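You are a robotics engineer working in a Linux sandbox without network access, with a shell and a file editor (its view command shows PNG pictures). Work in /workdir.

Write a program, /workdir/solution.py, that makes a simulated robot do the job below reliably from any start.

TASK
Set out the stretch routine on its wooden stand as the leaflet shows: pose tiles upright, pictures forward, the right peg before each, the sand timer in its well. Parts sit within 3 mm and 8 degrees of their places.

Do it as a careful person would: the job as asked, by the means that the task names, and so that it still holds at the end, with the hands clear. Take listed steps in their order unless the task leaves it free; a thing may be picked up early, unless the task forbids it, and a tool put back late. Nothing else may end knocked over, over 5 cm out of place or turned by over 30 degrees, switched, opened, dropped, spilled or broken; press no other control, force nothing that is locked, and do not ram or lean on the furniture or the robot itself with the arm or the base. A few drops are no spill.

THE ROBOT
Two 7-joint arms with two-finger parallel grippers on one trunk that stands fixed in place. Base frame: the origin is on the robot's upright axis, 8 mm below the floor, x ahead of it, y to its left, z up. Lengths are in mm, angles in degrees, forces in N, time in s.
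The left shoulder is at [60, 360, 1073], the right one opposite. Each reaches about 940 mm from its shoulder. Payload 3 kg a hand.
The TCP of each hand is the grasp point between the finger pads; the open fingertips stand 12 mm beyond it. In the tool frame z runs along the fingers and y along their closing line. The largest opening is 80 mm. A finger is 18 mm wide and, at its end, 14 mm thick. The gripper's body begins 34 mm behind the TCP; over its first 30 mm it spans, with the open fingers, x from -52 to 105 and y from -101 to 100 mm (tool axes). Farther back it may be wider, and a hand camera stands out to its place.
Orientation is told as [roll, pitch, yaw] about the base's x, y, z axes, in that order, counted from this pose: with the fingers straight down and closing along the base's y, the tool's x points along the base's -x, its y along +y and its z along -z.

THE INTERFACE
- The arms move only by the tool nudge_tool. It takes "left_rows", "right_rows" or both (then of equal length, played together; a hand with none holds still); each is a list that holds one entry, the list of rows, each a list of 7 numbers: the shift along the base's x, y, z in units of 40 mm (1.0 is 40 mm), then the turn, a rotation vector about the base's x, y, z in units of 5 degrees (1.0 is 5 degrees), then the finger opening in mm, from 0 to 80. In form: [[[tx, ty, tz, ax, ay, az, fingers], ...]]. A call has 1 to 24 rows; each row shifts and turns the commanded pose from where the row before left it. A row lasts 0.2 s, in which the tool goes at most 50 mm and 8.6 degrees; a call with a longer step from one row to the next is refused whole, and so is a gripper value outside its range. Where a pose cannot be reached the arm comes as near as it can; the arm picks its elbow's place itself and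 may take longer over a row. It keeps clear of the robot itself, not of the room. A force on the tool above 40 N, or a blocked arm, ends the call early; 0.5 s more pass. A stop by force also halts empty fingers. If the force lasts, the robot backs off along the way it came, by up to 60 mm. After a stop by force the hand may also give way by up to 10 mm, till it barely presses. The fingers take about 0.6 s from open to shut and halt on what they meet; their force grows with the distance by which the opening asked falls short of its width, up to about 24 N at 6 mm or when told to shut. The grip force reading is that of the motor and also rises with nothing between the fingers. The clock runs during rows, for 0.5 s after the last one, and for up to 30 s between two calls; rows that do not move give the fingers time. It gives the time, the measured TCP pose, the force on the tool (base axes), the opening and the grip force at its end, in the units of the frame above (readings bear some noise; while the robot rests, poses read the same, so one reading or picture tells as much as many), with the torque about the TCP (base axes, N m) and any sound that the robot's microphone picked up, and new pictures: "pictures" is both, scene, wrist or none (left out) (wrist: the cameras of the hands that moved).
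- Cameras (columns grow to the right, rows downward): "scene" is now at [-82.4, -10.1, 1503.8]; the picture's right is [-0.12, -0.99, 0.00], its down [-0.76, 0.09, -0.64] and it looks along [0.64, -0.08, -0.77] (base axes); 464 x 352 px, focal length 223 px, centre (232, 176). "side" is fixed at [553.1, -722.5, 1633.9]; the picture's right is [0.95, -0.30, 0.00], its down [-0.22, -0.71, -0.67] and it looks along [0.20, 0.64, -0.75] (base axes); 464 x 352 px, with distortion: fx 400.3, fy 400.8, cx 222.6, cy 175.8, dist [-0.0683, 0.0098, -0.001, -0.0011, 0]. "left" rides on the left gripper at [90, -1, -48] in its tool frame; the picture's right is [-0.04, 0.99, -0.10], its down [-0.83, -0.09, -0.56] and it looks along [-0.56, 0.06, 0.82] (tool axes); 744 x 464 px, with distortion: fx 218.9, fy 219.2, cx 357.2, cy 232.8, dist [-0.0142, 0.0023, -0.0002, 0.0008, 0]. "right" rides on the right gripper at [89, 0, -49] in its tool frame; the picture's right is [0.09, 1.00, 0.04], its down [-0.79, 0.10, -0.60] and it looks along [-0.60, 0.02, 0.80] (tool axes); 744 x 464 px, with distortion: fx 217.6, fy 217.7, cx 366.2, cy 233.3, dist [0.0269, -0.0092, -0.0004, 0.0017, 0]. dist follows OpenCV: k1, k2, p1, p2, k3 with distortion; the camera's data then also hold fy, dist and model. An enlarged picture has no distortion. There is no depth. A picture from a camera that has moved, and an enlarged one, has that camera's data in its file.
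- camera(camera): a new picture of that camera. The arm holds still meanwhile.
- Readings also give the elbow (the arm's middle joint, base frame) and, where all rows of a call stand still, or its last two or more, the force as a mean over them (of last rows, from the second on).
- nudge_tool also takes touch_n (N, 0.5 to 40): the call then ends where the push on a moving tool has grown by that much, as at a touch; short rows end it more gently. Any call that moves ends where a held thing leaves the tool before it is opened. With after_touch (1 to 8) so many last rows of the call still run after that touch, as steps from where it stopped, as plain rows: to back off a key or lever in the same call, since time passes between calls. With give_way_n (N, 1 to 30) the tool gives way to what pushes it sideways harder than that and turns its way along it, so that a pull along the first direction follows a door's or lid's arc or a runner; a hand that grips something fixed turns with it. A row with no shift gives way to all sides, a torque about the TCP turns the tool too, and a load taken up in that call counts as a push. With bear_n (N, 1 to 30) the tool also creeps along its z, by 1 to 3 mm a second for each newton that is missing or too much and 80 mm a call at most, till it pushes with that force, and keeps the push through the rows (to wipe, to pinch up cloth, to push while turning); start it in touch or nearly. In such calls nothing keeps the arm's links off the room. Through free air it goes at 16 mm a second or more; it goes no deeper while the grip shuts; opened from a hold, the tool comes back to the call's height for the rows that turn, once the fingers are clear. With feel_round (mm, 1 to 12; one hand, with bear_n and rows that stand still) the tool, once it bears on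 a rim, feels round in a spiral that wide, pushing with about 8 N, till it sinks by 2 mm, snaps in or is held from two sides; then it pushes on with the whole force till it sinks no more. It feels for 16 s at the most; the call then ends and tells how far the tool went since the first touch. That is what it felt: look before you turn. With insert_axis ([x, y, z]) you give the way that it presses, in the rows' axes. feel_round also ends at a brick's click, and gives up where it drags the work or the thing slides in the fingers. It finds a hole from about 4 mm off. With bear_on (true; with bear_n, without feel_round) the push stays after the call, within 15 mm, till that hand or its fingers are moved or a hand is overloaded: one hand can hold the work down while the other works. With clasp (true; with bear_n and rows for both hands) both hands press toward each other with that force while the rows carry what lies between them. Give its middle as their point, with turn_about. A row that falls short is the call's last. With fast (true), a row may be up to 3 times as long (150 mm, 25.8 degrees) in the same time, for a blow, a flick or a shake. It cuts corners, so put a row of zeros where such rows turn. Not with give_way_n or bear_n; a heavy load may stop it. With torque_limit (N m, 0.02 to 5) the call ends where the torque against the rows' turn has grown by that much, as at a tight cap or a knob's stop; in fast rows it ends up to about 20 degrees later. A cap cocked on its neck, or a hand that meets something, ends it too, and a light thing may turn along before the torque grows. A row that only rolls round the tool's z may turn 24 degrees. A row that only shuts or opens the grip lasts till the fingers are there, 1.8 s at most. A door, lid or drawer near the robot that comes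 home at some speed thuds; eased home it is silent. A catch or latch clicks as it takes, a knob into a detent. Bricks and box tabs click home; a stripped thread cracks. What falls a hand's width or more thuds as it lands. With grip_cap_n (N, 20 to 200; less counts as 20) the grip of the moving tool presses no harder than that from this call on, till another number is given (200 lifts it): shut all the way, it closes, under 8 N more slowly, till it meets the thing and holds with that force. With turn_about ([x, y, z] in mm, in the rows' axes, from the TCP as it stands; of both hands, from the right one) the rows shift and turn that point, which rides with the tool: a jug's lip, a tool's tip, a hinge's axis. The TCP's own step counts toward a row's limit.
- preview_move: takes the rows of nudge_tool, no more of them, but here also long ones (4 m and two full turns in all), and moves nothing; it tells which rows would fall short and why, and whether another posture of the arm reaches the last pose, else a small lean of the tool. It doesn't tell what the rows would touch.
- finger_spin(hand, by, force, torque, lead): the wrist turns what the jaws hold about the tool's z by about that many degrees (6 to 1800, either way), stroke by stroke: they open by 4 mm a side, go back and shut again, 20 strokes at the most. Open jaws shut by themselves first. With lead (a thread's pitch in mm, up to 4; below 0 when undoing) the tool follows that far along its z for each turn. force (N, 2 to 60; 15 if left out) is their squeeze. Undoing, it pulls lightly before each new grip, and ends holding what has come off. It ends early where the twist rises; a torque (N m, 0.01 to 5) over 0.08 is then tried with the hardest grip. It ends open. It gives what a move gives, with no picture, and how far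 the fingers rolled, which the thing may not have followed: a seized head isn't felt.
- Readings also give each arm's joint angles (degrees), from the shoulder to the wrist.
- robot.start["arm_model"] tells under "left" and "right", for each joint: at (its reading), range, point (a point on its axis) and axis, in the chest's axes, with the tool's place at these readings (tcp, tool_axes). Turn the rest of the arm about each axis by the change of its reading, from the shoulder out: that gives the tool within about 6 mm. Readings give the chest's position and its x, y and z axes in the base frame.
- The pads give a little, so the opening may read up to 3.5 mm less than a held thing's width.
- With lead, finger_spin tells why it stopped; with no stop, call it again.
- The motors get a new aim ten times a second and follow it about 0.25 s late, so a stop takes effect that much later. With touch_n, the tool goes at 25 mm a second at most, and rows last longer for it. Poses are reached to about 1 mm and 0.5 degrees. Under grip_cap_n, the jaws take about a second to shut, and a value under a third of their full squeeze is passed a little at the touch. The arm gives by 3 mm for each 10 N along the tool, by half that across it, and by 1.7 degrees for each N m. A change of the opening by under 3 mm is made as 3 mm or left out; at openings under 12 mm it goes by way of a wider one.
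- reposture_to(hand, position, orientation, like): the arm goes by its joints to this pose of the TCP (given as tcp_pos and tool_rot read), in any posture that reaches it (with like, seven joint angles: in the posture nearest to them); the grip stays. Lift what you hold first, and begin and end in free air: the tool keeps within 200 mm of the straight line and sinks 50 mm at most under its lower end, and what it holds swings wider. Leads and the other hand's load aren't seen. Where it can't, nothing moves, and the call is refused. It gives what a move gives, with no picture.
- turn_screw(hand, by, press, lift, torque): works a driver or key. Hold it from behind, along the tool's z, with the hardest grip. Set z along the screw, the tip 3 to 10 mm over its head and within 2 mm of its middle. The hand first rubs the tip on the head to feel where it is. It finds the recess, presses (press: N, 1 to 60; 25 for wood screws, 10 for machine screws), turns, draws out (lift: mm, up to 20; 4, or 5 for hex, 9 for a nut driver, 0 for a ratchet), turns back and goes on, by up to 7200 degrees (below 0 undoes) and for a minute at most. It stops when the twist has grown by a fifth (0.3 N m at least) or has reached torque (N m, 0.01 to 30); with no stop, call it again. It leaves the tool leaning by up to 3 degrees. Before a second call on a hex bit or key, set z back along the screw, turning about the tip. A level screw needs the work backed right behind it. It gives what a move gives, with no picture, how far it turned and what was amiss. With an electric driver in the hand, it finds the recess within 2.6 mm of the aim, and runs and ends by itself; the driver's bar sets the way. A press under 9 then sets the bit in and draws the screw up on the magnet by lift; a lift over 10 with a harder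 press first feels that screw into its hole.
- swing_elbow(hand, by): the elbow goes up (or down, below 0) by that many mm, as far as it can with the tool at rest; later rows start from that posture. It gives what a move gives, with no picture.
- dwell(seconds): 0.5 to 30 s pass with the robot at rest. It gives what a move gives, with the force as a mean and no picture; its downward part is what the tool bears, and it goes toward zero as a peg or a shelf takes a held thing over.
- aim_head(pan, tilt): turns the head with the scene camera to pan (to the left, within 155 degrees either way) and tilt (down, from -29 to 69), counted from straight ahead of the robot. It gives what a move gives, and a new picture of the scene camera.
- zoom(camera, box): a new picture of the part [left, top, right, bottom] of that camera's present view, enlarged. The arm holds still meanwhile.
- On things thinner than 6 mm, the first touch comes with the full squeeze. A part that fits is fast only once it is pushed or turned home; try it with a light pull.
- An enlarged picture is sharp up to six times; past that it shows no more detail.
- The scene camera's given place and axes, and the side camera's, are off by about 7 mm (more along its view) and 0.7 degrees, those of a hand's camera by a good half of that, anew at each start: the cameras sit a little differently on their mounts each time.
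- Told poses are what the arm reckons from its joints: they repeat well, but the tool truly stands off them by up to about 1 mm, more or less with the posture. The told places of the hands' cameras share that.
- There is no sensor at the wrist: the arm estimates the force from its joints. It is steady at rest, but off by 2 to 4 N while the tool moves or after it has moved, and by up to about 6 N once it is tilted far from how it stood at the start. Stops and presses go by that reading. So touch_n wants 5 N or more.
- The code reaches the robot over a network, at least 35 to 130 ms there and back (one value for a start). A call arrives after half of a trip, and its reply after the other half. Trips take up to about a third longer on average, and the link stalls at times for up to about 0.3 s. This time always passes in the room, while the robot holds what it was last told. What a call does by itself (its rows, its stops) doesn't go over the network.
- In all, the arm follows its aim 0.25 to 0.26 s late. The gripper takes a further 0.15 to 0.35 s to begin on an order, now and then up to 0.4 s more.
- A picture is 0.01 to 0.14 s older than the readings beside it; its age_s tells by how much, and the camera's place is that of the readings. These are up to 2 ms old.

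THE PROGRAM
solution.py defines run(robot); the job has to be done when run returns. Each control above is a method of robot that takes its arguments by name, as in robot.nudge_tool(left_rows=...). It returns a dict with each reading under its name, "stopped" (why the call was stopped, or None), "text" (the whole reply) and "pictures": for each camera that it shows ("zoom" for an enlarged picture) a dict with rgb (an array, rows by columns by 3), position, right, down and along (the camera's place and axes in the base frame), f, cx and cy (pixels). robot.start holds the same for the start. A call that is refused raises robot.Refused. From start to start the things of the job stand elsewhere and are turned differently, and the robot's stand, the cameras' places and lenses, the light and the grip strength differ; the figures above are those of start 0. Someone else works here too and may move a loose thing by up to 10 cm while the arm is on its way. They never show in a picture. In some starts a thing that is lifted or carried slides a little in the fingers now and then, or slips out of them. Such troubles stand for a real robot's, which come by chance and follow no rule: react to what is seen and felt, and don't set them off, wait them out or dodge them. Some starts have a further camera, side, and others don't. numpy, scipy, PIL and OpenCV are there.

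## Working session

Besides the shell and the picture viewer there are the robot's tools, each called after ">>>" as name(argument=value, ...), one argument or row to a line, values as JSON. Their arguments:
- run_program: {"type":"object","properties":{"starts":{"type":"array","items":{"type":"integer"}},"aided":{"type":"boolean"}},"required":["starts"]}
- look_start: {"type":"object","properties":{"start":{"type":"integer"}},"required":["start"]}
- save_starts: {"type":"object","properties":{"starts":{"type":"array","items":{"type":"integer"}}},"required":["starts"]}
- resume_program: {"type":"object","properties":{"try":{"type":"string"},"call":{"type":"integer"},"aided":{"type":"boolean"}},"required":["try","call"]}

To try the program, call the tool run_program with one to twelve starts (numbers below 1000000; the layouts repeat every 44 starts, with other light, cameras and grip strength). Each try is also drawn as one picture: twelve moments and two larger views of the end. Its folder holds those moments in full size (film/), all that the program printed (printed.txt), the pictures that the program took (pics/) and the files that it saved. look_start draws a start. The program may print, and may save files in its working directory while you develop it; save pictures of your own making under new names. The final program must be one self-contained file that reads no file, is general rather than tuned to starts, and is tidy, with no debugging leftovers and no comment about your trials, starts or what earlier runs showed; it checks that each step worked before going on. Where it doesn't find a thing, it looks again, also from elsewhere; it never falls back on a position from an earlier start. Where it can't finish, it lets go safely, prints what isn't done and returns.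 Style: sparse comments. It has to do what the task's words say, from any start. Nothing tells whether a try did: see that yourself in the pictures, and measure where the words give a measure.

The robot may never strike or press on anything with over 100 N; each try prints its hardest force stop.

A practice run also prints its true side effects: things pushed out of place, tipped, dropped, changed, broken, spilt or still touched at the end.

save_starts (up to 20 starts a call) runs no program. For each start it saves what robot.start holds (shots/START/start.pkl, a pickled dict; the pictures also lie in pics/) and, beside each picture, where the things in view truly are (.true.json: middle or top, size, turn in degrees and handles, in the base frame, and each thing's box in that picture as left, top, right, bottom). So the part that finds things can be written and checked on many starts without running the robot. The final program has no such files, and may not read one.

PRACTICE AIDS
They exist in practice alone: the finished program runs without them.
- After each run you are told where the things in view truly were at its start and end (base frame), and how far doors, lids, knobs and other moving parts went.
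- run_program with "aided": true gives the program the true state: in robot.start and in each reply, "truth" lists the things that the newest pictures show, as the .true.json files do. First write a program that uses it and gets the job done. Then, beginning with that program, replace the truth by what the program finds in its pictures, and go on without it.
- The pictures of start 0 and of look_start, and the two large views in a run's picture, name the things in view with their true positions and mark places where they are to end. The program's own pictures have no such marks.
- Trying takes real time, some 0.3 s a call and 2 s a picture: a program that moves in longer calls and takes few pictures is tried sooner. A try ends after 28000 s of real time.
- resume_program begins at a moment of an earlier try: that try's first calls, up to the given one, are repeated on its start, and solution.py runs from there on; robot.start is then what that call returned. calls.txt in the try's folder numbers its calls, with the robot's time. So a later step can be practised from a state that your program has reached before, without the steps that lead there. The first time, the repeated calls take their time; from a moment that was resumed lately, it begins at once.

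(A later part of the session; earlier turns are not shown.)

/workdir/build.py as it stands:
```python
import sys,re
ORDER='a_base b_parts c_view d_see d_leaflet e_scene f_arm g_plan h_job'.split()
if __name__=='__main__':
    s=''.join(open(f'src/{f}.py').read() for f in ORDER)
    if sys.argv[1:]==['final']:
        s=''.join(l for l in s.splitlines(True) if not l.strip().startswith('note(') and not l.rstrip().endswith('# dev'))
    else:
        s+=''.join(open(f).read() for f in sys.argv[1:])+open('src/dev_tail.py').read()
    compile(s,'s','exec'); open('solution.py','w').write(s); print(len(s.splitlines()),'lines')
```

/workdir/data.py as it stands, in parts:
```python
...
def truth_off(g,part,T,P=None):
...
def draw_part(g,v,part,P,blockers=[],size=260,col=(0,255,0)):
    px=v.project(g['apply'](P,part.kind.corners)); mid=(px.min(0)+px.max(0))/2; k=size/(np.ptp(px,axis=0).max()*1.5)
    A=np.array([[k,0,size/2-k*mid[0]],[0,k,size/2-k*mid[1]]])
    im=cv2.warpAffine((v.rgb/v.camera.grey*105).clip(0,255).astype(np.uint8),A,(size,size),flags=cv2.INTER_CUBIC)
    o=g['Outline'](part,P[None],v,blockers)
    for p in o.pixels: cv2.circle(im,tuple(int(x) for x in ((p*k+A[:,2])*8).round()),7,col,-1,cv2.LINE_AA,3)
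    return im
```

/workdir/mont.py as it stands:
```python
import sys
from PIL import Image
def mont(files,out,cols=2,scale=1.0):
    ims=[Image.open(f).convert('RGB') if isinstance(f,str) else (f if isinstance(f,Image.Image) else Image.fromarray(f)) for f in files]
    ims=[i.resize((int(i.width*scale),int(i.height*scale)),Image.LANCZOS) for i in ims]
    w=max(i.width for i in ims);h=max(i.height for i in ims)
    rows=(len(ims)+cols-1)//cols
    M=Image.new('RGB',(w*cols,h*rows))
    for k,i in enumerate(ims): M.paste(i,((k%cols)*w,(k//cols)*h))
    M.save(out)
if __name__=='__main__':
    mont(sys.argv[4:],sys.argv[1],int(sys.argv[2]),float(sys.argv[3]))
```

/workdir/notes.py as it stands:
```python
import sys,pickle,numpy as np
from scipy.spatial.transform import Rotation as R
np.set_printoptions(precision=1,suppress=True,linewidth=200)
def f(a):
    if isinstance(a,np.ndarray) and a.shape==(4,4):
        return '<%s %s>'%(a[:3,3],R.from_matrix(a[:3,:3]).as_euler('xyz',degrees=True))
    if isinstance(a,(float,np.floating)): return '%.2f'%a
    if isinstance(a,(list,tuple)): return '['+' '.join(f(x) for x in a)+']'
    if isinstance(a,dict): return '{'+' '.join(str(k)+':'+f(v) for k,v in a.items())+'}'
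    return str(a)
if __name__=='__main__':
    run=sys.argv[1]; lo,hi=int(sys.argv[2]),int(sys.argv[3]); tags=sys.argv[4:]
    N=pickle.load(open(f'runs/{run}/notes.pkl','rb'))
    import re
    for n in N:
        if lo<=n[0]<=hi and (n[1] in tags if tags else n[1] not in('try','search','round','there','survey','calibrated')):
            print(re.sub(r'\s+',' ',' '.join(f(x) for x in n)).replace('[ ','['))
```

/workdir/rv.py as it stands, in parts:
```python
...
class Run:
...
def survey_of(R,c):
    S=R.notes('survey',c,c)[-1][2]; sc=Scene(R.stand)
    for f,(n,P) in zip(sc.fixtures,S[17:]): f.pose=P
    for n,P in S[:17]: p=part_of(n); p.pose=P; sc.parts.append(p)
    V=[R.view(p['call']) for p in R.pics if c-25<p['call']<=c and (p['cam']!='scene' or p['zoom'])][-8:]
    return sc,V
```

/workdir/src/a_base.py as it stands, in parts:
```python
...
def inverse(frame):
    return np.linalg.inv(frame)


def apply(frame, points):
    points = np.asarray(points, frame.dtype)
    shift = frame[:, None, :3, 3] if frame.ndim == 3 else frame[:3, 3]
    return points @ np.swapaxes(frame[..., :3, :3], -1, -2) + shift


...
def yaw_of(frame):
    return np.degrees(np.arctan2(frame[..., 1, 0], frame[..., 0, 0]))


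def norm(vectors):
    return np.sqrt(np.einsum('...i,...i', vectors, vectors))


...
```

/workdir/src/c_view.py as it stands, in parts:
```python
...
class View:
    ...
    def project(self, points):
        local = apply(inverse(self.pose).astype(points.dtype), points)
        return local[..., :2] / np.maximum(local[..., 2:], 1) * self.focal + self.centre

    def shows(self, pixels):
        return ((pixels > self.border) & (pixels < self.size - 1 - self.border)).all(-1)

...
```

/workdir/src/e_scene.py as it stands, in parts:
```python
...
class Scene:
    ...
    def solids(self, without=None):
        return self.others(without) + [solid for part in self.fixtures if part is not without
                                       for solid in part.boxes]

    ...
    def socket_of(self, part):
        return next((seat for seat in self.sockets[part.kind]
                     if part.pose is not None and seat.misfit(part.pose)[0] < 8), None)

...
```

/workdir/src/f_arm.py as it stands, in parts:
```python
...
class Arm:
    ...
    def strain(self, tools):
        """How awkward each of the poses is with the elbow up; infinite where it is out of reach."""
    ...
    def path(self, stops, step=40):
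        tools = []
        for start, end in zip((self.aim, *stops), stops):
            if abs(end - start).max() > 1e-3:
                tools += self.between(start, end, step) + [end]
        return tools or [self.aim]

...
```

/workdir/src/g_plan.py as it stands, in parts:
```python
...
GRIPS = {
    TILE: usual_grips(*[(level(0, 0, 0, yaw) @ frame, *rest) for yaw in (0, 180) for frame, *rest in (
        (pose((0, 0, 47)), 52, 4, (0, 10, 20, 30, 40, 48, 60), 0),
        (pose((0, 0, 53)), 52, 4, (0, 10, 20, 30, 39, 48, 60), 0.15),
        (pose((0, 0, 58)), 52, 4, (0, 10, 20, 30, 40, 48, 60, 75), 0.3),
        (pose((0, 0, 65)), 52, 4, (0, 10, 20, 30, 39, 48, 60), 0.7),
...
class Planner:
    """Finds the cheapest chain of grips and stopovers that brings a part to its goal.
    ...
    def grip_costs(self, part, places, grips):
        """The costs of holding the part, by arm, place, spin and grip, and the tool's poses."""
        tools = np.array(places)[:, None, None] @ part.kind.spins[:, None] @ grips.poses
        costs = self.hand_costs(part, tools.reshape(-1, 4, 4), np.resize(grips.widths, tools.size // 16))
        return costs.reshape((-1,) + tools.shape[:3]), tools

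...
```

```bash
cd /workdir && export OMP_NUM_THREADS=1; python summ.py 014_start47 014_start54 014_start56 014_start50 014_start55| cut -c1-260
```

```text
== 014_start47
91 orange tile c2.3 l w52 l60 ->stand g(-0,51.3) SLIDE@100[-12.   0.   6.] !REGRIP
103 orange tile c2.5 l w52 l48 ->stand g(-0,51.1) SLIDE@112[-8.  0.  9.] !REGRIP
235 purple tile c2.2 l w52 l19 ->stand g(0,52.0) FAIL !247 the purple tile has slipped out of the fingers [survey 267 missing []]
267 purple tile c2.6 l w52 l37 ->stand g(0,52.0) (drop) FAIL !281 the purple tile has slipped out of the fingers [survey 301 missing []]
344 white peg c1.1 l w14 l30 ->stand g(0,12.8) SLIDE@359[-1.  0.  2.] -1 -1 ok
415 black peg c1.1 r w14 l30 ->stand g(-0,12.9) (drop) FAIL !430 the black peg has slipped out of the fingers [survey 448 missing []]
491 purple tile c15.9 l w52 l12 ->rack g(1,52.0) FAIL !502 the purple tile has slipped out of the fingers [survey 522 missing []]
== 014_start54
107 green tile c2.2 r w52 l20 ->stand g(1,51.1) ERR@123[-1.9  0.   1.5] 17 PECK1 ok
129 teal tile c1.7 r w52 l10 ->stand g(1,52.2) SLIDE@140[-4.  0. 19.] !REGRIP
143 teal tile c1.7 r w52 l10 ->stand g(0,51.8) SLIDE@155[ 1.  0. 13.] ERR@160[ 1.1  0.3 -1.9] -2 -1 ok
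185 purple tile c3.7 l w52 l30 ->rack g(0,52.2) FAIL !198 the purple tile has slipped out of the fingers [survey 217 missing []]
217 grey tile c1.1 l w52 l30 ->stand g(0,51.8) FAIL !229 the grey tile has slipped out of the fingers [survey 250 missing []]
384 black peg c1.1 r w14 l30 ->stand g(0,13.0) SLIDE@401[-2.  0.  2.] -1 -1 ok
409 red peg c1.1 l w14 l30 ->stand g(-0,13.0) (drop) FAIL !427 the red peg has slipped out of the fingers [survey 446 missing []]
494 red peg c10.7 r w34 l30 ->stand g(-0,33.1) SLIDE@513[-1.  0.  3.] -2 -2 ok
522 red peg c4.1 r w14 l35 ->strip !526 the red peg does not seem to be where it was [survey 549 missing []]
549 red peg c4.4 r w14 l35 ->strip g(-0,12.2) ERR@560[-2.9 -2.6 -0. ] SLIDE@565[-5.  0.  3.] ERR@565[-1.4 -0.5 -3. ] ERR@568[-0.7 -0.8 -2.8] -1 -2 ok
573 red peg c1.1 l w14 l30 ->stand g(-1,13.0) (drop) FAIL !590 the red peg has slipped out of the fingers [survey 609 missing []]
== 014_start56
71 pink tile c2.8 r w52 l20 ->stand g(0,52.0) (drop) FAIL !86 the pink tile has slipped out of the fingers [survey 105 missing []]
105 pink tile c2.4 r w52 l40 ->stand g(0,52.0) (drop) FAIL !118 the pink tile has slipped out of the fingers [survey 138 missing []]
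261 yellow tile c3.9 l w52 l20 ->stand g(-0,52.0) SLIDE@271[-6.  0. 18.] !REGRIP
291 yellow tile c2.3 r w52 l60 ->stand g(-0,51.2) (drop) FAIL !306 the yellow tile has slipped out of the fingers [survey 328 missing []]
328 green tile c3.9 r w52 l21 ->rack g(0,52.0) (drop) FAIL !341 the green tile has slipped out of the fingers [survey 361 missing []]
361 green tile c4.7 r w52 l30 ->rack g(0,52.0) 7 6 PECK-1 ok
480 yellow tile c8.4 r w52 l15 ->rack g(1,51.0) ERR@489[-0.1  2.2 -0.9] SLIDE@492[-3.  0.  1.] ERR@492[ 1.4  0.4 -4.7] ERR@495[ 1.3  0.6 -4.7] -2 -5 ok
500 yellow tile c4.4 l w52 l10 ->rack g(-0,52.0) SLIDE@516[-5.  0. 21.] ERR@516[-1.9  0.6 -2. ] ERR@518[-1.8 -0.  -2.5] 7 6 PECK6 PECK6 PECK5 PECK5 PECK4 PECK4 PECK-1 PECK-4 ok
537 yellow tile c2.9 r w52 l40 ->stand g(0,51.0) SLIDE@550[-3.  0.  3.] ERR@550[-0.4  0.7 -3.6] SLIDE@552[-4.  0.  6.] ERR@552[ 1.4 -0.1 -3.6] ERR@554[ 1.3 -0.1 -3.4] 12 12 PECK12 PECK13 PECK12 PECK12 PECK12 PECK12 PECK12 PECK12 PECK11 PECK11 PECK11 PECK10 FAI
667 grey tile c2.6 r w52 l39 ->stand g(-0,51.2) SLIDE@679[-2.  0.  1.] -2 -2 ok
781 black peg c1.1 l w14 l30 ->stand g(-0,13.0) FAIL !797 the black peg has slipped out of the fingers [survey 816 missing []]
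816 black peg c9.4 l w34 l18 ->rack g(0,33.0) FAIL !829 the black peg has slipped out of the fingers [survey 849 missing []]
== 014_start50
46 pink tile c1.7 l w52 l20 ->stand g(-1,52.0) (drop) FAIL !61 the pink tile has slipped out of the fingers [survey 80 missing []]
120 yellow tile c3.2 r w52 l30 ->stand g(1,52.0) (drop) FAIL !136 the yellow tile has slipped out of the fingers [survey 155 missing []]
155 green tile c2.6 l w52 l10 ->stand g(0,52.0) (drop) FAIL !168 the green tile has slipped out of the fingers [survey 191 missing []]
210 yellow tile c7.9 l w8 l30 ->rack g(0,8.2) (drop) SLIDE@226[-5.  0. -8.] ERR@226[-3.4  6.9 21.7] FAIL SLIDE@233[-19.   0.  10.] ERR@233[ 9.5  1.5 -5.2] -2 -3 ok !238 the left arm did not get there: stopped in row 4 (left hand): the force on the tool passed 
276 green tile c5.4 l w52 l6 ->stand g(1,50.7) FAIL FAIL FAIL FAIL !304 the left arm did not get there: stopped in row 3 (left hand): the arm was blocked (forearm on something outside); the commanded pose is now the measured one [survey 326 missing []]
386 pink tile c1.9 l w52 l39 ->stand g(0,51.3) SLIDE@399[-2.  0.  2.] ERR@399[-0.  -0.3 -2.8] ERR@401[-0.3 -0.7 -2.6] -2 -2 ok
838 teal tile c2.0 l w52 l20 ->rack g(1,51.3) SLIDE@852[-2.  0.  1.] ERR@852[-1.7 -0.2 -2. ] 7 6 PECK8 PECK7 PECK-2 PECK-2 ok
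== 014_start55
71 orange tile c3.7 r w52 l10 ->rack g(1,51.9) (drop) FAIL !86 the orange tile has slipped out of the fingers [survey 105 missing ['orange tile']]
179 purple tile c2.1 l w52 l33 ->stand g(-1,51.9) ERR@190[ 2.   0.4 -1.4] SLIDE@193[ 13.   0. -18.] ERR@193[ 7.4  0.8 20. ] FAIL !195 the left arm did not get there: out of reach [survey 219 missing []]
219 orange tile c12.0 l w52 l11 ->rack g(0,51.1) !227 the orange tile has slipped out of the fingers [survey 249 missing []]
249 orange tile c12.4 l w52 l11 ->rack g(-0,51.1) (drop) FAIL !263 the orange tile has slipped out of the fingers [survey 282 missing []]
282 orange tile c12.5 l w72 l3 ->rack g(-0,72.5) ERR@292[ 2.2 -0.7 -5.8] ERR@295[-1.  -0.2 -6.4] ERR@297[-1.  -1.5 -6.8] -1 ok
301 orange tile c6.5 l w52 l50 ->rack g(0,51.5) ERR@316[ 2.2 -0.2 -0.8] 0 ok
322 orange tile c2.4 l w52 l0 ->stand g(0,51.5) SLIDE@331[-1.  0. 12.] !REGRIP
415 white peg c1.1 l w14 l30 ->stand g(0,13.3) FAIL !428 the white peg has slipped out of the fingers [survey 448 missing []]
564 white peg c10.6 r w34 l26 ->rack !567 the white peg does not seem to be where it was [survey 585 missing []]
608 white peg c3.6 l w14 l25 ->stand g(-0,12.9) ERR@623[ 0.3  0.3 -2.2] -2 -1 ok
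691 orange tile c19.9 l w52 l50 ->rack UNREACH
693 purple tile c2.1 l w52 l10 ->rack UNREACH
713 orange tile c24.1 l w52 l50 ->mat g(-0,51.1) (drop) FAIL !726 the orange tile has slipped out of the fingers [survey 745 missing ['orange tile']]
```

```bash
cd /workdir && export OMP_NUM_THREADS=1; cat tmp/t12.py; cat tmp/t_rec.py; cat data.py | head -60; python notes.py 014_start45 640 720 survey | grep -o "\[red peg[^>]*>" 
```

```text
import sys; sys.path.insert(0,'.')
from rv import *
run,call,name=sys.argv[1],int(sys.argv[2]),sys.argv[3]
R=Run(run); sc,V=survey_of(R,call)
class Rb: start=R.log[0][2]
arms=[Arm(Rb,n) for n in('left','right')]; pl=Planner(sc,arms,[])
ims=[]
for p in sc.parts:
    if str(p)==name and not sc.socket_of(p):
        print((inverse(sc.mat.pose)@p.pose).round(2))
        c,t=pl.grip_costs(p,p.pose); print(np.isfinite(c).sum(),c.min())
        t=t.reshape(-1,4,4); print('reach',[np.isfinite(a.strain(t[t[:,2,2]<0])).sum() for a in arms])
        ims+=[draw_part(globals(),v,p,p.pose,sc.solids(p)) for v in V if v.shows(v.project(apply(p.pose,p.kind.heart)))]
mont(ims,'tmp/a.png',4)
import sys; sys.path.insert(0,'.'); sys.path.insert(0,'tmp')
from t_step import *
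from multiprocessing import Pool
CASES=[c for s in range(20) for c in pickle.load(open(f'tmp/drop{s}.pkl','rb'))]
def load_case(n):
    st,i,stand,poses=CASES[n]; j=mock(st); j.scene.stand.pose=stand
    for p,P in zip(j.scene.parts,poses): p.pose=P
    return j,j.scene.parts[i]
def one(n):
    j,p=load_case(n); L=inverse(j.scene.mat.pose)@p.pose; h=apply(L,p.kind.heart)
    desc=f'{n} s{CASES[n][0]} {p.kind.name} at {h.round()} X{apply(p.pose,p.kind.heart)[0]:.0f} up {L[2,:3].round(1)}'
    if h[2]<-30: return p.kind.name,'floor',desc,0
    if j.scene.socket_of(p): return p.kind.name,'socket',desc,0
    t=time.time(); finish(j)
    return p.kind.name,'open' if j.open_goals() else 'ok',desc+' '+' '.join(o for o in j.out if o.startswith(p.colour[:3]+p.kind.name[0].upper()))[-80:]+f' open {len(j.open_goals())}',time.time()-t
if __name__=='__main__':
    ids=eval(sys.argv[1]) if len(sys.argv)>1 else range(len(CASES))
    with Pool(2) as P: res=P.map(one,ids,1)
    import collections; print(sorted(collections.Counter(r[:2] for r in res).items()),'max t',max(r[3] for r in res))
    pickle.dump(dict(zip(ids,res)),open('tmp/rec.pkl','wb'))
    for r in sorted(res):
        if r[1]=='open' and 'v' in sys.argv: print(r[2])
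from dev import *
from truth import kit_from_truth
def src(g,*names):
    for f in names: exec(compile(open(f'src/{f}.py').read(),f,'exec'),g)
def dataset(g,s):
    class G: pass
    m=G(); m.__dict__.update(g)
    log,pics=load(f'008_start{s}')
    C={k:m.Camera(None,k) for k in('left','right','scene')}; M={k:c.mount for k,c in C.items()}
    V=[m.View(rgb(p),C[p['cam']]) for p in pics]
    f=f'tmp/cal{s}.pkl'
    if os.path.exists(f):
        S,M2=pickle.load(open(f,'rb'))
        for k in M: M[k][:]=M2[k]
    else:
        S=m.find_stand(V[1],(750, 0, 810, 0), (180, 220, 25, 12)); sight=[];n=[]
        for v in V[2:4]+V[5:17]:
            S1=m.find_stand(v,(*S[:3,3],m.yaw_of(S)),(45,36,25,3)) if v.camera.mount is not M['scene'] else S
            d=m.find_digits(v,S1,[]) if S1 is not None else {}
            n.append(len(d))
            if len(d)>=2: sight.append((v,d))
        S=m.calibrate(sight,list(M.values()),S); print(s,n,M['scene'][:3,3],m.turn_of(M['scene']))
        pickle.dump((S,M),open(f,'wb'))
    for v,p in zip(V,pics): v.pic=p
    for ids in ((2,3),(9,10),(15,16)):
        px=[(V[i],V[i].project(m.apply(S,m.grid([-60,-50,-40],np.arange(-130,150,10),[0])))) for i in ids]
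        V[ids[0]].camera.grey=np.median(np.concatenate([m.sample(v.rgb,p[v.shows(p)]) for v,p in px]),0)
    for v,p in zip(V,pics):
        n=p['cam']
        if n!='scene':
            r=p['reply']; T=m.pose(r[n+'_tcp_pos'],m.Rotation.from_euler('xyz',r[n+'_tool_rot'],degrees=True).as_rotvec(degrees=True))@np.diag([-1.,1,-1,1])
            v.hand=m.placed(m.finger_boxes(r[n+'_width'])+m.PALM_BOXES,T); v.tool=T
    return log,V,S,M
def draw_boxes(g,v,boxes,im=None,col=(0,255,0),k=1):
    im=cv2.resize(v.rgb.astype(np.uint8),None,fx=k,fy=k,interpolation=cv2.INTER_CUBIC) if im is None else im
    c=g['grid']((-1,1),(-1,1),(-1,1))
    for m,h in boxes:
        P=g['apply'](m,c*h)
        for i in range(8):
            for j in range(i):
                if abs(c[i]-c[j]).sum()==2:
                    L=np.linspace(P[i],P[j],20); L=L[(L-v.pose[:3,3])@v.pose[:3,2]>8]
                    if len(L)>1: cv2.polylines(im,[(((v.project(L)+.5)*k-.5)*8).round().astype(np.int32)],False,col,1,cv2.LINE_AA,3)
    return im
NAMES=dict(zip(['pink','orange','yellow','green','teal','blue','purple','grey'],['cobra','left twist','right twist','half plank','child','down dog','tall kneeling','side bend']))
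def truth_off(g,part,T,P=None):
    P=part.pose if P is None else P
    if part.kind.name=='tile':
        c=g['apply'](P,(0,0,36)); t=[t for t in T if t['name'].startswith(NAMES[part.colour])]
    elif part.kind.name=='peg':
        c=g['apply'](P,(0,0,17)); t=[t for t in T if 'peg' in t['name']]
    else: return None,None
    if not t: return None,None
    t=min(t,key=lambda t:np.linalg.norm(c-t['centre']))
    return c-t['centre'],t
def draw_part(g,v,part,P,blockers=[],size=260,col=(0,255,0)):
    px=v.project(g['apply'](P,part.kind.corners)); mid=(px.min(0)+px.max(0))/2; k=size/(np.ptp(px,axis=0).max()*1.5)
    A=np.array([[k,0,size/2-k*mid[0]],[0,k,size/2-k*mid[1]]])
    im=cv2.warpAffine((v.rgb/v.camera.grey*105).clip(0,255).astype(np.uint8),A,(size,size),flags=cv2.INTER_CUBIC)
    o=g['Outline'](part,P[None],v,blockers)
[red peg <[681.6 44.8 822.1] [0. -0. -6.4]>
[red peg <[752.5 111.9 850.1] [0. -0. -5.9]>
[red peg <[503.8 138.7 809.9] [-92.6 77.9 -71.3]>
[red peg <[681.7 44.7 822.2] [0. -0. -6.9]>
[red peg <[752.4 111.7 850.2] [0. -0. -5.4]>
[red peg <[503.9 138.6 809.9] [-92.6 77.9 -71.2]>
[red peg <[681.4 44.6 822.3] [0. -0. -7.4]>
[red peg <[752.3 111.7 850.3] [0. -0. -5.1]>
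[red peg <[503.6 138.9 809.9] [-92.6 77.9 -72.1]>
[red peg <[681.5 44.4 821.9] [0. -0. -5.6]>
[red peg <[752.3 111.6 849.9] [0. -0. -4.1]>
[red peg <[503.8 138.5 809.9] [-92.6 77.9 -71.8]>
```

```bash
cd /workdir && export OMP_NUM_THREADS=1; python summ.py 014_start49 014_start59| cut -c1-330
```

```text
== 014_start49
48 pink tile c2.4 r w52 l10 ->stand g(0,51.8) (drop) FAIL !62 the pink tile has slipped out of the fingers [survey 80 missing []]
80 pink tile c2.6 r w52 l6 ->stand g(-0,53.1) SLIDE@89[-1.  0. 12.] ERR@89[ 3.1  1.6 -3. ] FAIL !91 the pink tile has slipped out of the fingers [survey 110 missing []]
110 pink tile c3.0 r w52 l8 ->stand g(-1,52.8) ERR@120[-1.7  0.6 -2.5] 13 -1 ok
130 pink tile c1.0 l w52 l30 ->stand g(1,52.2) 13 12 PECK-1 PECK-1 ok
198 yellow tile c3.5 r w52 l0 ->stand g(-0,51.8) (drop) FAIL !213 the yellow tile has slipped out of the fingers [survey 232 missing []]
306 blue tile c2.2 r w52 l30 ->stand g(0,51.5) SLIDE@323[-2.  0.  1.] ERR@323[-0.1  0.7 -2.1] 13 13 PECK13 PECK13 PECK13 PECK13 PECK13 PECK13 PECK13 PECK13 PECK15 PECK15 PECK13 PECK12 FAIL (drop) FAIL !352 the blue tile has slipped out of the fingers [survey 370 missing []]
370 blue tile c6.7 l w8 l16 ->rack g(-0,7.7) ERR@381[ 1.7  1.8 -2.9] -1 ok
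390 blue tile c2.1 l w52 l20 ->stand g(-0,51.5) 24 PECK24 PECK24 PECK24 PECK24 PECK25 PECK25 FAIL (drop) FAIL !426 the blue tile has slipped out of the fingers [survey 445 missing ['orange tile']]
445 pink tile c1.7 l w52 l35 ->stand !454 the hand met something on its way to the pink tile [survey 471 missing ['orange tile']]
471 pink tile c2.2 l w52 l44 ->stand !480 the hand met something on its way to the pink tile [survey 502 missing []]
502 yellow tile c1.7 r w52 l32 ->stand g(-1,51.8) ERR@512[ 1.1  1.  -2.7] ERR@515[ 0.3  1.1 -2.7] ERR@518[ 0.5  0.7 -3. ] ERR@521[ 0.2  0.4 -2.7] 17 PECK16 PECK18 PECK17 PECK17 PECK16 PECK19 FAIL ERR@543[-0.4  0.7 -2.3] ERR@545[ 0.5  1.  -2.6] 17 PECK16 PECK18 PECK17 PECK17 PECK15 PECK19 FAIL SLIDE@566[ 12.   0. -18.] FAIL !569 
588 teal tile c1.2 l w52 l29 ->stand g(-0,51.8) 15 15 PECK15 PECK15 PECK15 PECK15 PECK14 PECK15 PECK15 PECK15 PECK14 PECK14 PECK14 PECK14 FAIL ERR@627[-0.2  1.  -2.6] 14 14 PECK14 PECK14 PECK14 PECK14 PECK14 PECK14 PECK14 PECK14 PECK14 PECK14 PECK14 PECK14 FAIL ERR@654[ 0.4  0.9 -2.6] ERR@656[ 0.7  0.2 -2.7] 14 14 PECK14 PECK14 
730 blue tile c11.9 r w52 l2 ->stand g(-0,51.2) ERR@740[ -0.3   0.6 -13.6] ERR@743[  0.    0.6 -14.6] SLIDE@745[  0.   0. -21.] ERR@745[-0.4  1.9  8.1] FAIL !747 the right arm did not get there: out of reach [survey 771 missing []]
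771 blue tile c11.9 r w72 l0 ->rack !775 the teal tile does not seem to be where it was [survey 793 missing []]
793 blue tile c12.4 r w72 l0 ->rack g(0,71.0) SLIDE@807[-1.  0.  3.] ERR@807[ 1.  -0.4 -2.6] ERR@809[ 1.3 -0.6 -2.8] -1 ok
813 blue tile c5.5 r w52 l50 ->rack g(1,51.2) ERR@829[ 2.   0.2 -0.8] 9 PECK-1 ok
837 blue tile c1.7 l w52 l10 ->stand g(-0,51.8) 16 PECK16 PECK15 PECK15 PECK15 PECK15 PECK15 FAIL ERR@876[ 0.9  0.9 -1.9] 15 PECK15 PECK15 PECK15 PECK15 PECK15 PECK15 PECK15 PECK14 PECK14 PECK14 PECK14 FAIL ERR@899[ 1.7  0.5 -2.3] ERR@901[ 1.7  1.1 -2.1] 14 14 PECK14 PECK14 PECK14 PECK14 PECK14 PECK14 PECK13 PECK13 PECK14 PECK13
956 blue tile c6.7 r w52 l15 ->rack UNREACH
958 blue tile c7.0 l w52 l15 ->stand !961 the white sand timer does not seem to be where it was [survey 982 missing ['teal tile']]
982 blue tile c7.1 r w52 l15 ->rack UNREACH
984 blue tile c7.2 r w52 l15 ->rack UNREACH
986 blue tile c7.2 r w52 l15 ->stand !992 the hand met something on its way to the blue tile [survey 1011 missing ['teal tile']]
1011 blue tile c7.5 l w52 l15 ->stand !1018 the hand met something on its way to the blue tile [survey 1038 missing ['teal tile']]
1038 blue tile c10.6 r w52 l15 ->stand !1046 the hand met something on its way to the blue tile [survey 1069 missing ['teal tile']]
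1069 blue tile c10.7 r w52 l0 ->stand !1077 the hand met something on its way to the blue tile [survey 1097 missing []]
1097 blue tile c4.1 r w52 l5 ->stand g(-0,51.2) ERR@1107[-1.3  0.7 -2.7] ERR@1109[ 2.   0.9 -2. ] ERR@1111[ 2.   1.4 -2. ] 14 14 PECK14 PECK14 PECK14 PECK14 PECK14 PECK14 PECK14 PECK14 PECK14 PECK14 PECK14 PECK14 FAIL ERR@1137[ 2.3  0.2 -2.8] ERR@1140[ 2.   0.7 -3. ] 14 14 PECK14 PECK14 PECK14 PECK14 PECK13 PECK14 PECK14 PECK14 
1240 blue tile c8.8 r w52 l0 ->stand g(1,51.2) SLIDE@1252[ 0.  0. 10.] ERR@1252[ 0.5  0.4 -3.6] ERR@1254[ 0.5  1.1 -3.7] -2 -4 ok
1259 blue tile c3.6 r w52 l30 ->stand g(0,51.2) 17 PECK17 PECK17 PECK17 PECK17 PECK17 PECK17 FAIL ERR@1293[ 2.5  0.8 -0.4] 17 PECK17 PECK17 PECK16 PECK16 PECK17 PECK16 FAIL ERR@1315[ 3.4  0.3 -0. ] ERR@1317[ 2.5  0.3 -0.5] 16 PECK16 PECK16 PECK16 PECK15 PECK15 PECK15 PECK15 PECK14 FAIL SLIDE@1337[1. 0. 3.] ERR@1337[10.4  1.3 -2.
1372 teal tile c11.6 r w52 l14 ->mat g(0,51.2) ERR@1382[  3.1   0.6 -14.2] ERR@1386[ -3.6   0.5 -14.3] ERR@1388[ -3.4   1.  -14.3] 0 ok
1392 teal tile c4.6 r w52 l15 ->stand g(0,51.2) ERR@1401[-2.7  0.5 -1. ] SLIDE@1405[-5.  0.  2.] ERR@1405[ 1.5  0.7 -3.9] ERR@1407[ 1.2  1.1 -3.4] 13 13 PECK13 PECK13 PECK13 PECK13 PECK13 PECK13 PECK13 PECK13 PECK15 PECK15 PECK15 FAIL ERR@1432[ 1.7  0.2 -1.6] ERR@1434[ 2.3  1.1 -1.5] 15 PECK15 PECK15 PECK15 PECK15 PECK15 PECK15 
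== 014_start59
106 yellow tile c3.1 r w52 l39 ->stand g(-1,51.9) (drop) FAIL !121 the yellow tile has slipped out of the fingers [survey 142 missing ['yellow tile']]
298 white peg c1.1 r w14 l30 ->stand g(-0,13.2) (drop) FAIL !314 the white peg has slipped out of the fingers [survey 333 missing ['white peg']]
352 yellow tile c5.9 l w8 l30 ->rack g(-1,7.9) (drop) FAIL !368 the yellow tile has slipped out of the fingers [survey 388 missing ['white peg']]
388 yellow tile c6.1 l w8 l60 ->rack g(0,7.9) ERR@402[ 0.  -2.7  0.7] SLIDE@405[-2.  0.  5.] ERR@405[ 0.5 -6.3 -2.7] ERR@407[ 0.5 -6.3 -2.2] 7 7 PECK7 PECK6 PECK6 PECK6 PECK6 PECK5 PECK5 PECK5 PECK4 PECK4 PECK4 PECK4 FAIL (drop) FAIL !435 the yellow tile has slipped out of the fingers [survey 456 missing []]
456 yellow tile c12.9 l w8 l31 ->mat g(0,7.9) ERR@465[-0.9 -1.1 -2.8] ERR@467[-1.5 -0.  -3.8] ERR@469[-1.8  0.4 -2.8] -2 -4 ok
474 yellow tile c6.3 r w8 l30 ->rack g(0,7.9) 10 PECK10 PECK12 PECK11 PECK1 ok
594 black peg c3.7 l w14 l25 ->stand g(-0,12.8) SLIDE@610[-14.   0.  12.] ERR@610[  3.5   2.1 -16.1] ERR@613[  3.7   2.3 -16.5] -2 -3 ok
641 white peg c8.1 r w14 l18 ->stand g(-0,13.6) !652 the white peg has slipped out of the fingers [survey 675 missing []]
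698 white peg c9.3 r w14 l13 ->rack g(0,13.6) !709 the white peg has slipped out of the fingers [survey 730 missing []]
730 white peg c6.5 r w14 l22 ->stand g(0,13.9) !740 the white peg has slipped out of the fingers [survey 761 missing []]
761 white peg c8.3 r w14 l44 ->stand g(0,13.9) !770 the white peg has slipped out of the fingers [survey 787 missing []]
787 white peg c9.4 r w14 l21 ->stand g(1,13.4) !797 the white peg has slipped out of the fingers [survey 821 missing []]
821 white peg c8.9 r w14 l14 ->stand !827 the hand met something on its way to the white peg [survey 846 missing []]
846 white peg c9.3 l w14 l14 ->mat g(-1,14.3) !857 the white peg has slipped out of the fingers [survey 878 missing []]
878 white peg c9.4 r w14 l14 ->stand g(0,13.9) !887 the white peg has slipped out of the fingers [survey 908 missing []]
908 white peg c10.0 l w14 l1 ->rack g(-0,13.9) !917 the white peg has slipped out of the fingers [survey 938 missing []]
938 white peg c4.1 l w14 l13 ->strip g(0,13.9) !948 the white peg has slipped out of the fingers [survey 968 missing []]
968 white peg c3.9 r w14 l9 ->stand g(-0,13.9) !978 the white peg has slipped out of the fingers [survey 997 missing []]
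997 white peg c9.6 r w14 l17 ->stand g(-1,13.4) !1007 the white peg has slipped out of the fingers [survey 1030 missing []]
1030 white peg c10.0 r w14 l14 ->rack g(-0,13.6) !1039 the white peg has slipped out of the fingers [survey 1058 missing []]
1058 white peg c4.5 l w14 l14 ->strip g(1,14.3) !1068 the white peg has slipped out of the fingers [survey 1091 missing []]
1091 white peg c9.9 l w14 l10 ->rack g(0,13.9) !1100 the white peg has slipped out of the fingers [survey 1119 missing []]
1119 white peg c8.7 r w14 l15 ->stand g(-0,13.6) !1129 the white peg has slipped out of the fingers [survey 1151 missing []]
1151 white peg c8.7 r w14 l10 ->stand g(0,14.1) !1161 the white peg has slipped out of the fingers [survey 1181 missing []]
1181 white peg c4.2 r w14 l11 ->stand g(-0,13.6) !1190 the white peg has slipped out of the fingers [survey 1210 missing []]
1255 black peg c3.4 r w14 l25 ->stand !1260 the white sand timer does not seem to be where it was [survey 1280 missing []]
1330 red peg c3.3 l w14 l25 ->stand !1335 the red peg does not seem to be where it was [survey 1356 missing []]
1356 red peg c8.7 l w14 l45 ->rack g(-0,13.0) ERR@1369[-1.4  1.7 -0.6] 0 ok
1408 white peg c3.0 l w14 l15 ->stand g(2,13.6) !1421 the white peg has slipped out of the fingers [survey 1442 missing []]
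1442 white peg c8.7 l w14 l11 ->rack g(-0,13.9) !1452 the white peg has slipped out of the fingers [survey 1473 missing []]
1473 white peg c9.5 r w14 l7 ->rack g(-0,13.9) !1483 the white peg has slipped out of the fingers
```

```bash
cd /workdir && export OMP_NUM_THREADS=1; sed -n 60,90p data.py; cat dev.py | head -50; ls runs/014_start45 runs/014_start45/film; cat > tmp/t12.py <<'EOF'
import sys; sys.path.insert(0,'.')
from rv import *
run,call,name=sys.argv[1],int(sys.argv[2]),sys.argv[3]
R=Run(run); sc,V=survey_of(R,call)
class Rb: start=R.log[0][2]
arms=[Arm(Rb,n) for n in('left','right')]; pl=Planner(sc,arms,[])
ims=[]
T=[t for v in V for t in v.pic['reply'].get('truth') or []]
for p in sc.parts:
    if str(p)==name and p.pose is not None and not sc.socket_of(p):
        print((inverse(sc.mat.pose)@p.pose).round(2)); print(truth_off(globals(),p,T))
        c,t=pl.grip_costs(p,[p.pose],GRIPS[p.kind]); print(np.isfinite(c).sum(),c.min())
        t=t.reshape(-1,4,4); print('reach',[np.isfinite(a.strain(t[t[:,2,2]<0])).sum() for a in arms])
        ims+=[draw_part(globals(),v,p,p.pose,sc.solids(p)) for v in V if v.shows(v.project(apply(p.pose,p.kind.heart)))]
mont(ims,'tmp/a.png',4)
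EOF
python tmp/t12.py 014_start45 710 'red peg'
```

```text
    o=g['Outline'](part,P[None],v,blockers)
    for p in o.pixels: cv2.circle(im,tuple(int(x) for x in ((p*k+A[:,2])*8).round()),7,col,-1,cv2.LINE_AA,3)
    return im
import pickle, glob, os, json, numpy as np, cv2
from PIL import Image
from mont import mont
np.set_printoptions(precision=2,suppress=True,linewidth=170)
def load(run):
    log=pickle.load(open(f'runs/{run}/log.pkl','rb')); pics=[]
    files=sorted(glob.glob(f'runs/{run}/pics/*.png'),key=lambda f:int(os.path.basename(f).split('_')[0]))
    files=[f for f in files if not os.path.basename(f).startswith('000')]
    k=0
    for i,(name,kw,r,t) in enumerate(log):
        if 'left_tcp_pos' in r: last=r
        if i==0: continue
        for c,p in r.get('pictures',{}).items():
            p['file']=files[k]; k+=1; p['cam']=kw.get('camera',c); p['call']=i; p['reply']={**last,**r}; p['zoom']=c=='zoom'
            pics.append(p)
    return log,pics
def rgb(p):
    if 'rgb' not in p: p['rgb']=np.array(Image.open(p['file']).convert('RGB'))
    return p
runs/014_start45:
calls.txt
film
film.png
log.pkl
notes.pkl
pics
printed.txt
solution.py

runs/014_start45/film:
00_0s.png
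01_39s.png
02_74s.png
03_152s.png
04_236s.png
05_340s.png
06_483s.png
07_631s.png
08_764s.png
09_938s.png
10_1095s.png
11_1195s.png
[[   0.08   -0.43    0.9  -179.94]
 [  -0.19    0.88    0.44  147.39]
 [  -0.98   -0.21   -0.01   -2.26]
 [   0.      0.      0.      1.  ]]
(array([-0.33, -0.48,  0.75]), {'name': 'breath peg', 'centre': [520.0, 145.0, 809.0], 'size': [14.0, 14.0, 34.0], 'yaw': -69.0, 'tilt': 90, 'foot_top_z': [801.0, 818.0]})
0 inf
reach [np.int64(391), np.int64(253)]
```

View /workdir/tmp/a.png

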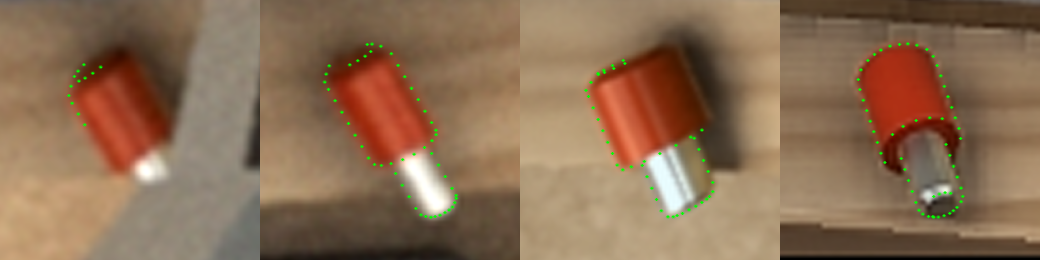

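```bash
cd /workdir && export OMP_NUM_THREADS=1; cat > tmp/t20.py <<'EOF'
import sys; sys.path.insert(0,'.')
from rv import *
for run in sorted(glob.glob('runs/01[34]_*')):
    run=run[5:]; R=Run(run); seen={}
    for l in R.log[:60]:
        for t in l[2].get('truth') or []:
            if 'tile' not in t['name'] and 'peg' not in t['name']: seen[t['name']+str(np.round(np.array(t['centre'])/20))]=t
    print(run,R.stand[:3,3].round(1),round(yaw_of(R.stand),1))
    for k,t in seen.items(): print('   ',t['name'],apply(inverse(R.stand),t['centre']).round(),t['size'],np.round(np.array(t['foot_top_z'])-R.stand[2,3],1),t['yaw'],t['centre'])
EOF
python tmp/t20.py | head -70
```

```text
013_start0 [ 718.5 -121.8  816.4] -5.9
013_start13 [799.4  77.8 812.9] 1.3
013_start18 [823.1  70.4 805.7] 6.3
013_start2 [737.2  -8.4 805. ] 4.4
    sand timer [ -38. -139.   41.] [26.0, 26.0, 80.0] [ 1. 81.] -108.0 [710.0, -150.0, 846.0]
    wooden stand [55.  0. 27.] [370.0, 128.0, 52.0] [ 1. 53.] -86.0 [792.0, -4.0, 832.0]
    routine work board [-0.  0.  5.] [600.0, 270.0, 27.0] [-8. 19.] -86.0 [737.0, -8.0, 810.0]
013_start7 [758.8  65.  817.4] 0.7
013_start8 [820.6 -55.4 802.9] -5.9
014_start45 [668.8 -25.4 812.2] -5.5
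014_start47 [731.3 -48.6 815.6] -0.2
014_start49 [753.7 -86.7 806.5] 0.0
014_start50 [786.7  49.2 803.2] 1.6
014_start54 [679.5 -28.1 802.1] -3.8
014_start55 [726.5 139.3 818.1] 6.2
014_start56 [806.  -26.8 805. ] 1.8
014_start59 [739.5  58.4 818.1] 5.9
```

View /workdir/runs/014_start49/film.png

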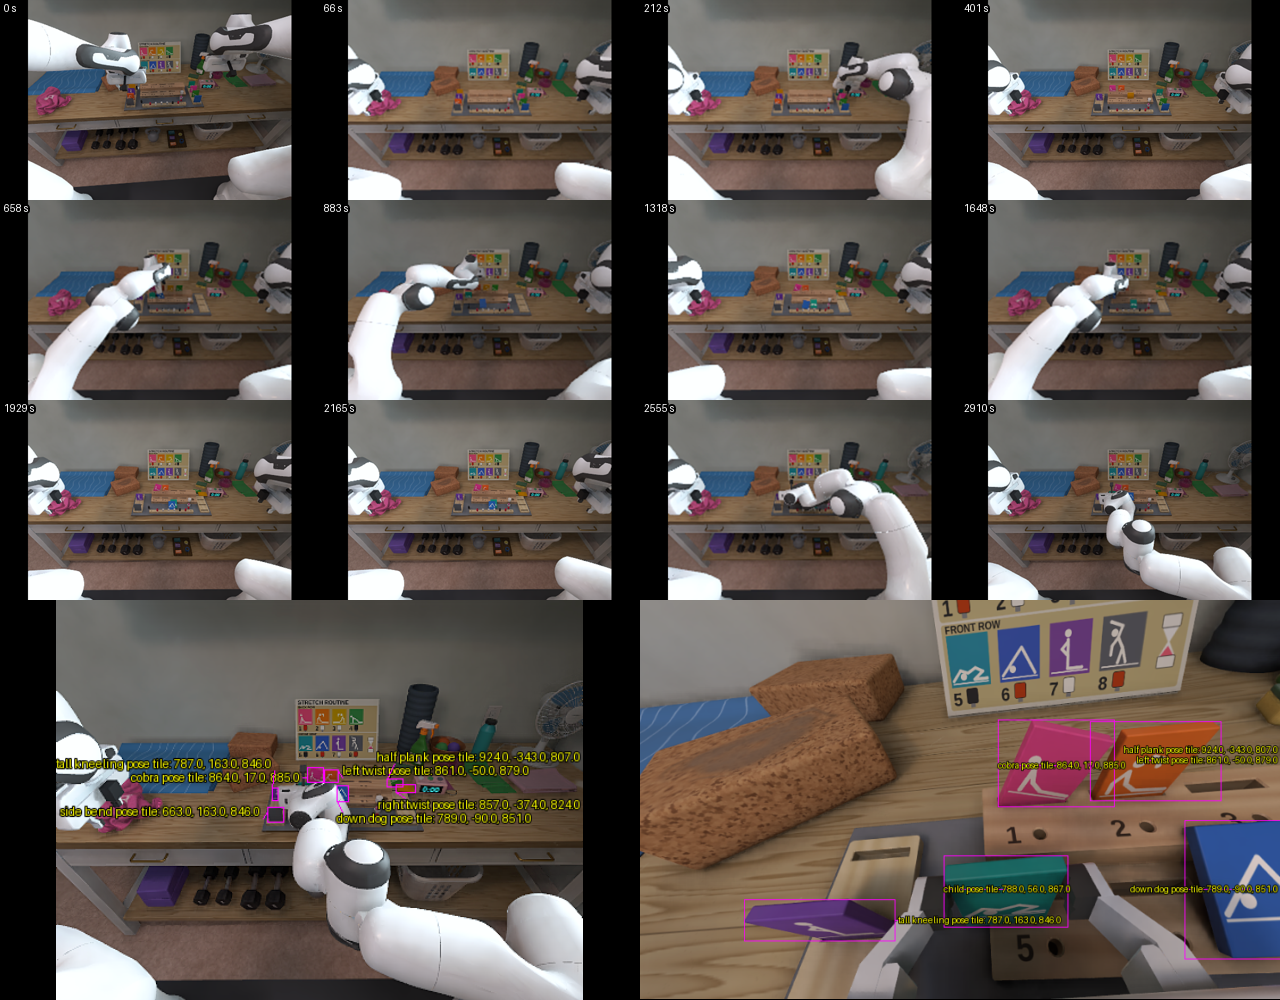

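```bash
cd /workdir && export OMP_NUM_THREADS=1; cat > tmp/t21.py <<'EOF'
import sys; sys.path.insert(0,'.')
from rv import *
R=Run(sys.argv[1]); last={}
for i,l in enumerate(R.log):
    for t in l[2].get('truth') or []:
        if t['name'].startswith(tuple(sys.argv[2:])):
            c=np.array(t['centre'])
            if t['name'] not in last or norm(c-last[t['name']])>2.5:
                print(i,l[2].get('time_s'),t['name'],c,t['yaw'],t['tilt']); last[t['name']]=c
EOF
python tmp/t21.py 014_start49 cobra 'left twist' wooden | head -60; python notes.py 014_start49 0 460 seat digits | cut -c1-100 | tail -50
```

```text
0 0.0 cobra pose tile [ 784. -340.  846.] -90.0 0
0 0.0 left twist pose tile [723. 165. 846.] -90.0 0
57 122.9 cobra pose tile [ 784. -340.  868.] -90.0 0
59 124.6 cobra pose tile [ 784. -340.  892.] -90.0 0
60 125.9 cobra pose tile [ 784. -338.  851.] -91.0 13
88 168.9 cobra pose tile [ 784. -338.  860.] -93.0 6
90 170.3 cobra pose tile [ 784. -340.  851.] -92.0 13
119 219.0 cobra pose tile [ 783. -340.  872.] -91.0 11
121 222.5 cobra pose tile [792. -91. 894.] -90.0 2
124 225.6 cobra pose tile [792. -90. 873.] -91.0 2
127 229.2 cobra pose tile [792. -91. 865.] -90.0 1
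128 231.2 cobra pose tile [792. -90. 851.] -90.0 1
140 253.9 cobra pose tile [792. -90. 874.] -90.0 0
142 257.0 cobra pose tile [856.  58. 922.] -91.0 0
145 260.1 cobra pose tile [858.  57. 902.] -91.0 0
150 266.6 cobra pose tile [857.  56. 893.] -91.0 0
152 270.4 cobra pose tile [856.  56. 896.] -91.0 1
154 273.8 cobra pose tile [856.  58. 879.] -91.0 0
169 300.0 left twist pose tile [724. 164. 868.] -90.0 0
171 303.4 left twist pose tile [856. -17. 972.] -91.0 0
173 305.7 left twist pose tile [856. -16. 901.] -91.0 0
176 309.8 left twist pose tile [856. -16. 879.] -91.0 0
379 666.2 cobra pose tile [860.  54. 900.] -90.0 7
379 666.2 left twist pose tile [860. -19. 895.] -90.0 7
382 670.9 cobra pose tile [853.  88. 897.] -89.0 22
382 670.9 left twist pose tile [855.  20. 888.] -88.0 2
446 None cobra pose tile [852.  84. 897.] -88.0 21
446 None left twist pose tile [854.  17. 888.] -88.0 2
514 955.1 cobra pose tile [854.  78. 885.] -89.0 19
514 955.1 left twist pose tile [856.  11. 879.] -88.0 1
517 958.2 cobra pose tile [855.  70. 885.] -89.0 19
517 958.2 left twist pose tile [856.   3. 879.] -89.0 0
564 1035.7 cobra pose tile [862.  17. 885.] -92.0 19
564 1035.7 left twist pose tile [860. -50. 879.] -91.0 0
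123 digits [0 1 2 3 4 5 7]
123 seat wood stand <[753.1 -86.8 806.6] [0. 0. 0.]>
125 digits [1 2 3 4 5 7]
125 seat wood stand <[753. -86.7 806.8] [0. 0. 0.]>
144 digits [2 3 7]
144 seat wood stand <[754.4 -87. 806.6] [0. 0. -0.1]>
147 digits [2 3 7]
147 seat wood stand <[754.4 -87.1 806.6] [0. 0. -0.1]>
172 digits []
172 seat wood stand <[754.4 -87.1 806.6] [0. 0. -0.1]>
174 digits [1 2]
174 seat wood stand <[754.2 -87. 806.6] [0. 0. 0.]>
192 digits [0 1 2 3 5 6 7]
192 seat wood stand <[753.9 -86.8 806.6] [0. 0. 0.]>
194 digits [5 6 7]
194 seat wood stand <[754. -86.9 806.6] [0. 0. 0.1]>
246 digits [1 2 5 6 7]
246 seat wood stand <[753. -86.3 805.9] [0. 0. -0.1]>
248 digits [1 2 6 7]
248 seat wood stand <[753. -86.4 805.9] [0. 0. -0.]>
265 digits [3 4]
265 seat wood stand <[753.7 -87.1 806.7] [0. 0. 0.1]>
267 digits [4]
267 seat wood stand <[753.7 -87.1 806.7] [0. 0. 0.1]>
282 digits [4 5]
282 seat wood stand <[753.7 -87.1 806.8] [0. 0. 0.1]>
284 digits [4 5]
284 seat wood stand <[753.6 -87.3 806.8] [0. 0. 0.]>
300 digits [0 1 2 3 6 7]
300 seat wood stand <[753.8 -86.8 806. ] [0. 0. 0.]>
302 digits [0 1 2 6]
302 seat wood stand <[754.1 -87.2 805.9] [0. 0. 0.1]>
321 digits [0 1 2 3 4 7]
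321 seat wood stand <[753.8 -86.7 805.8] [0. 0. 0.]>
323 digits [0 1 2 3 7]
323 seat wood stand <[753.8 -86.8 806.1] [0. 0. 0.]>
384 seat wood rack <[754.4 165.4 806.5] [0. 0. 0.]>
386 seat wood rack <[754.7 165.1 806.5] [0. 0. 0.]>
401 digits []
401 seat wood stand <[753.9 -86.4 806.6] [0. 0. 0.]>
404 digits []
404 seat wood stand <[753.9 -86.4 806.6] [0. 0. 0.]>
```

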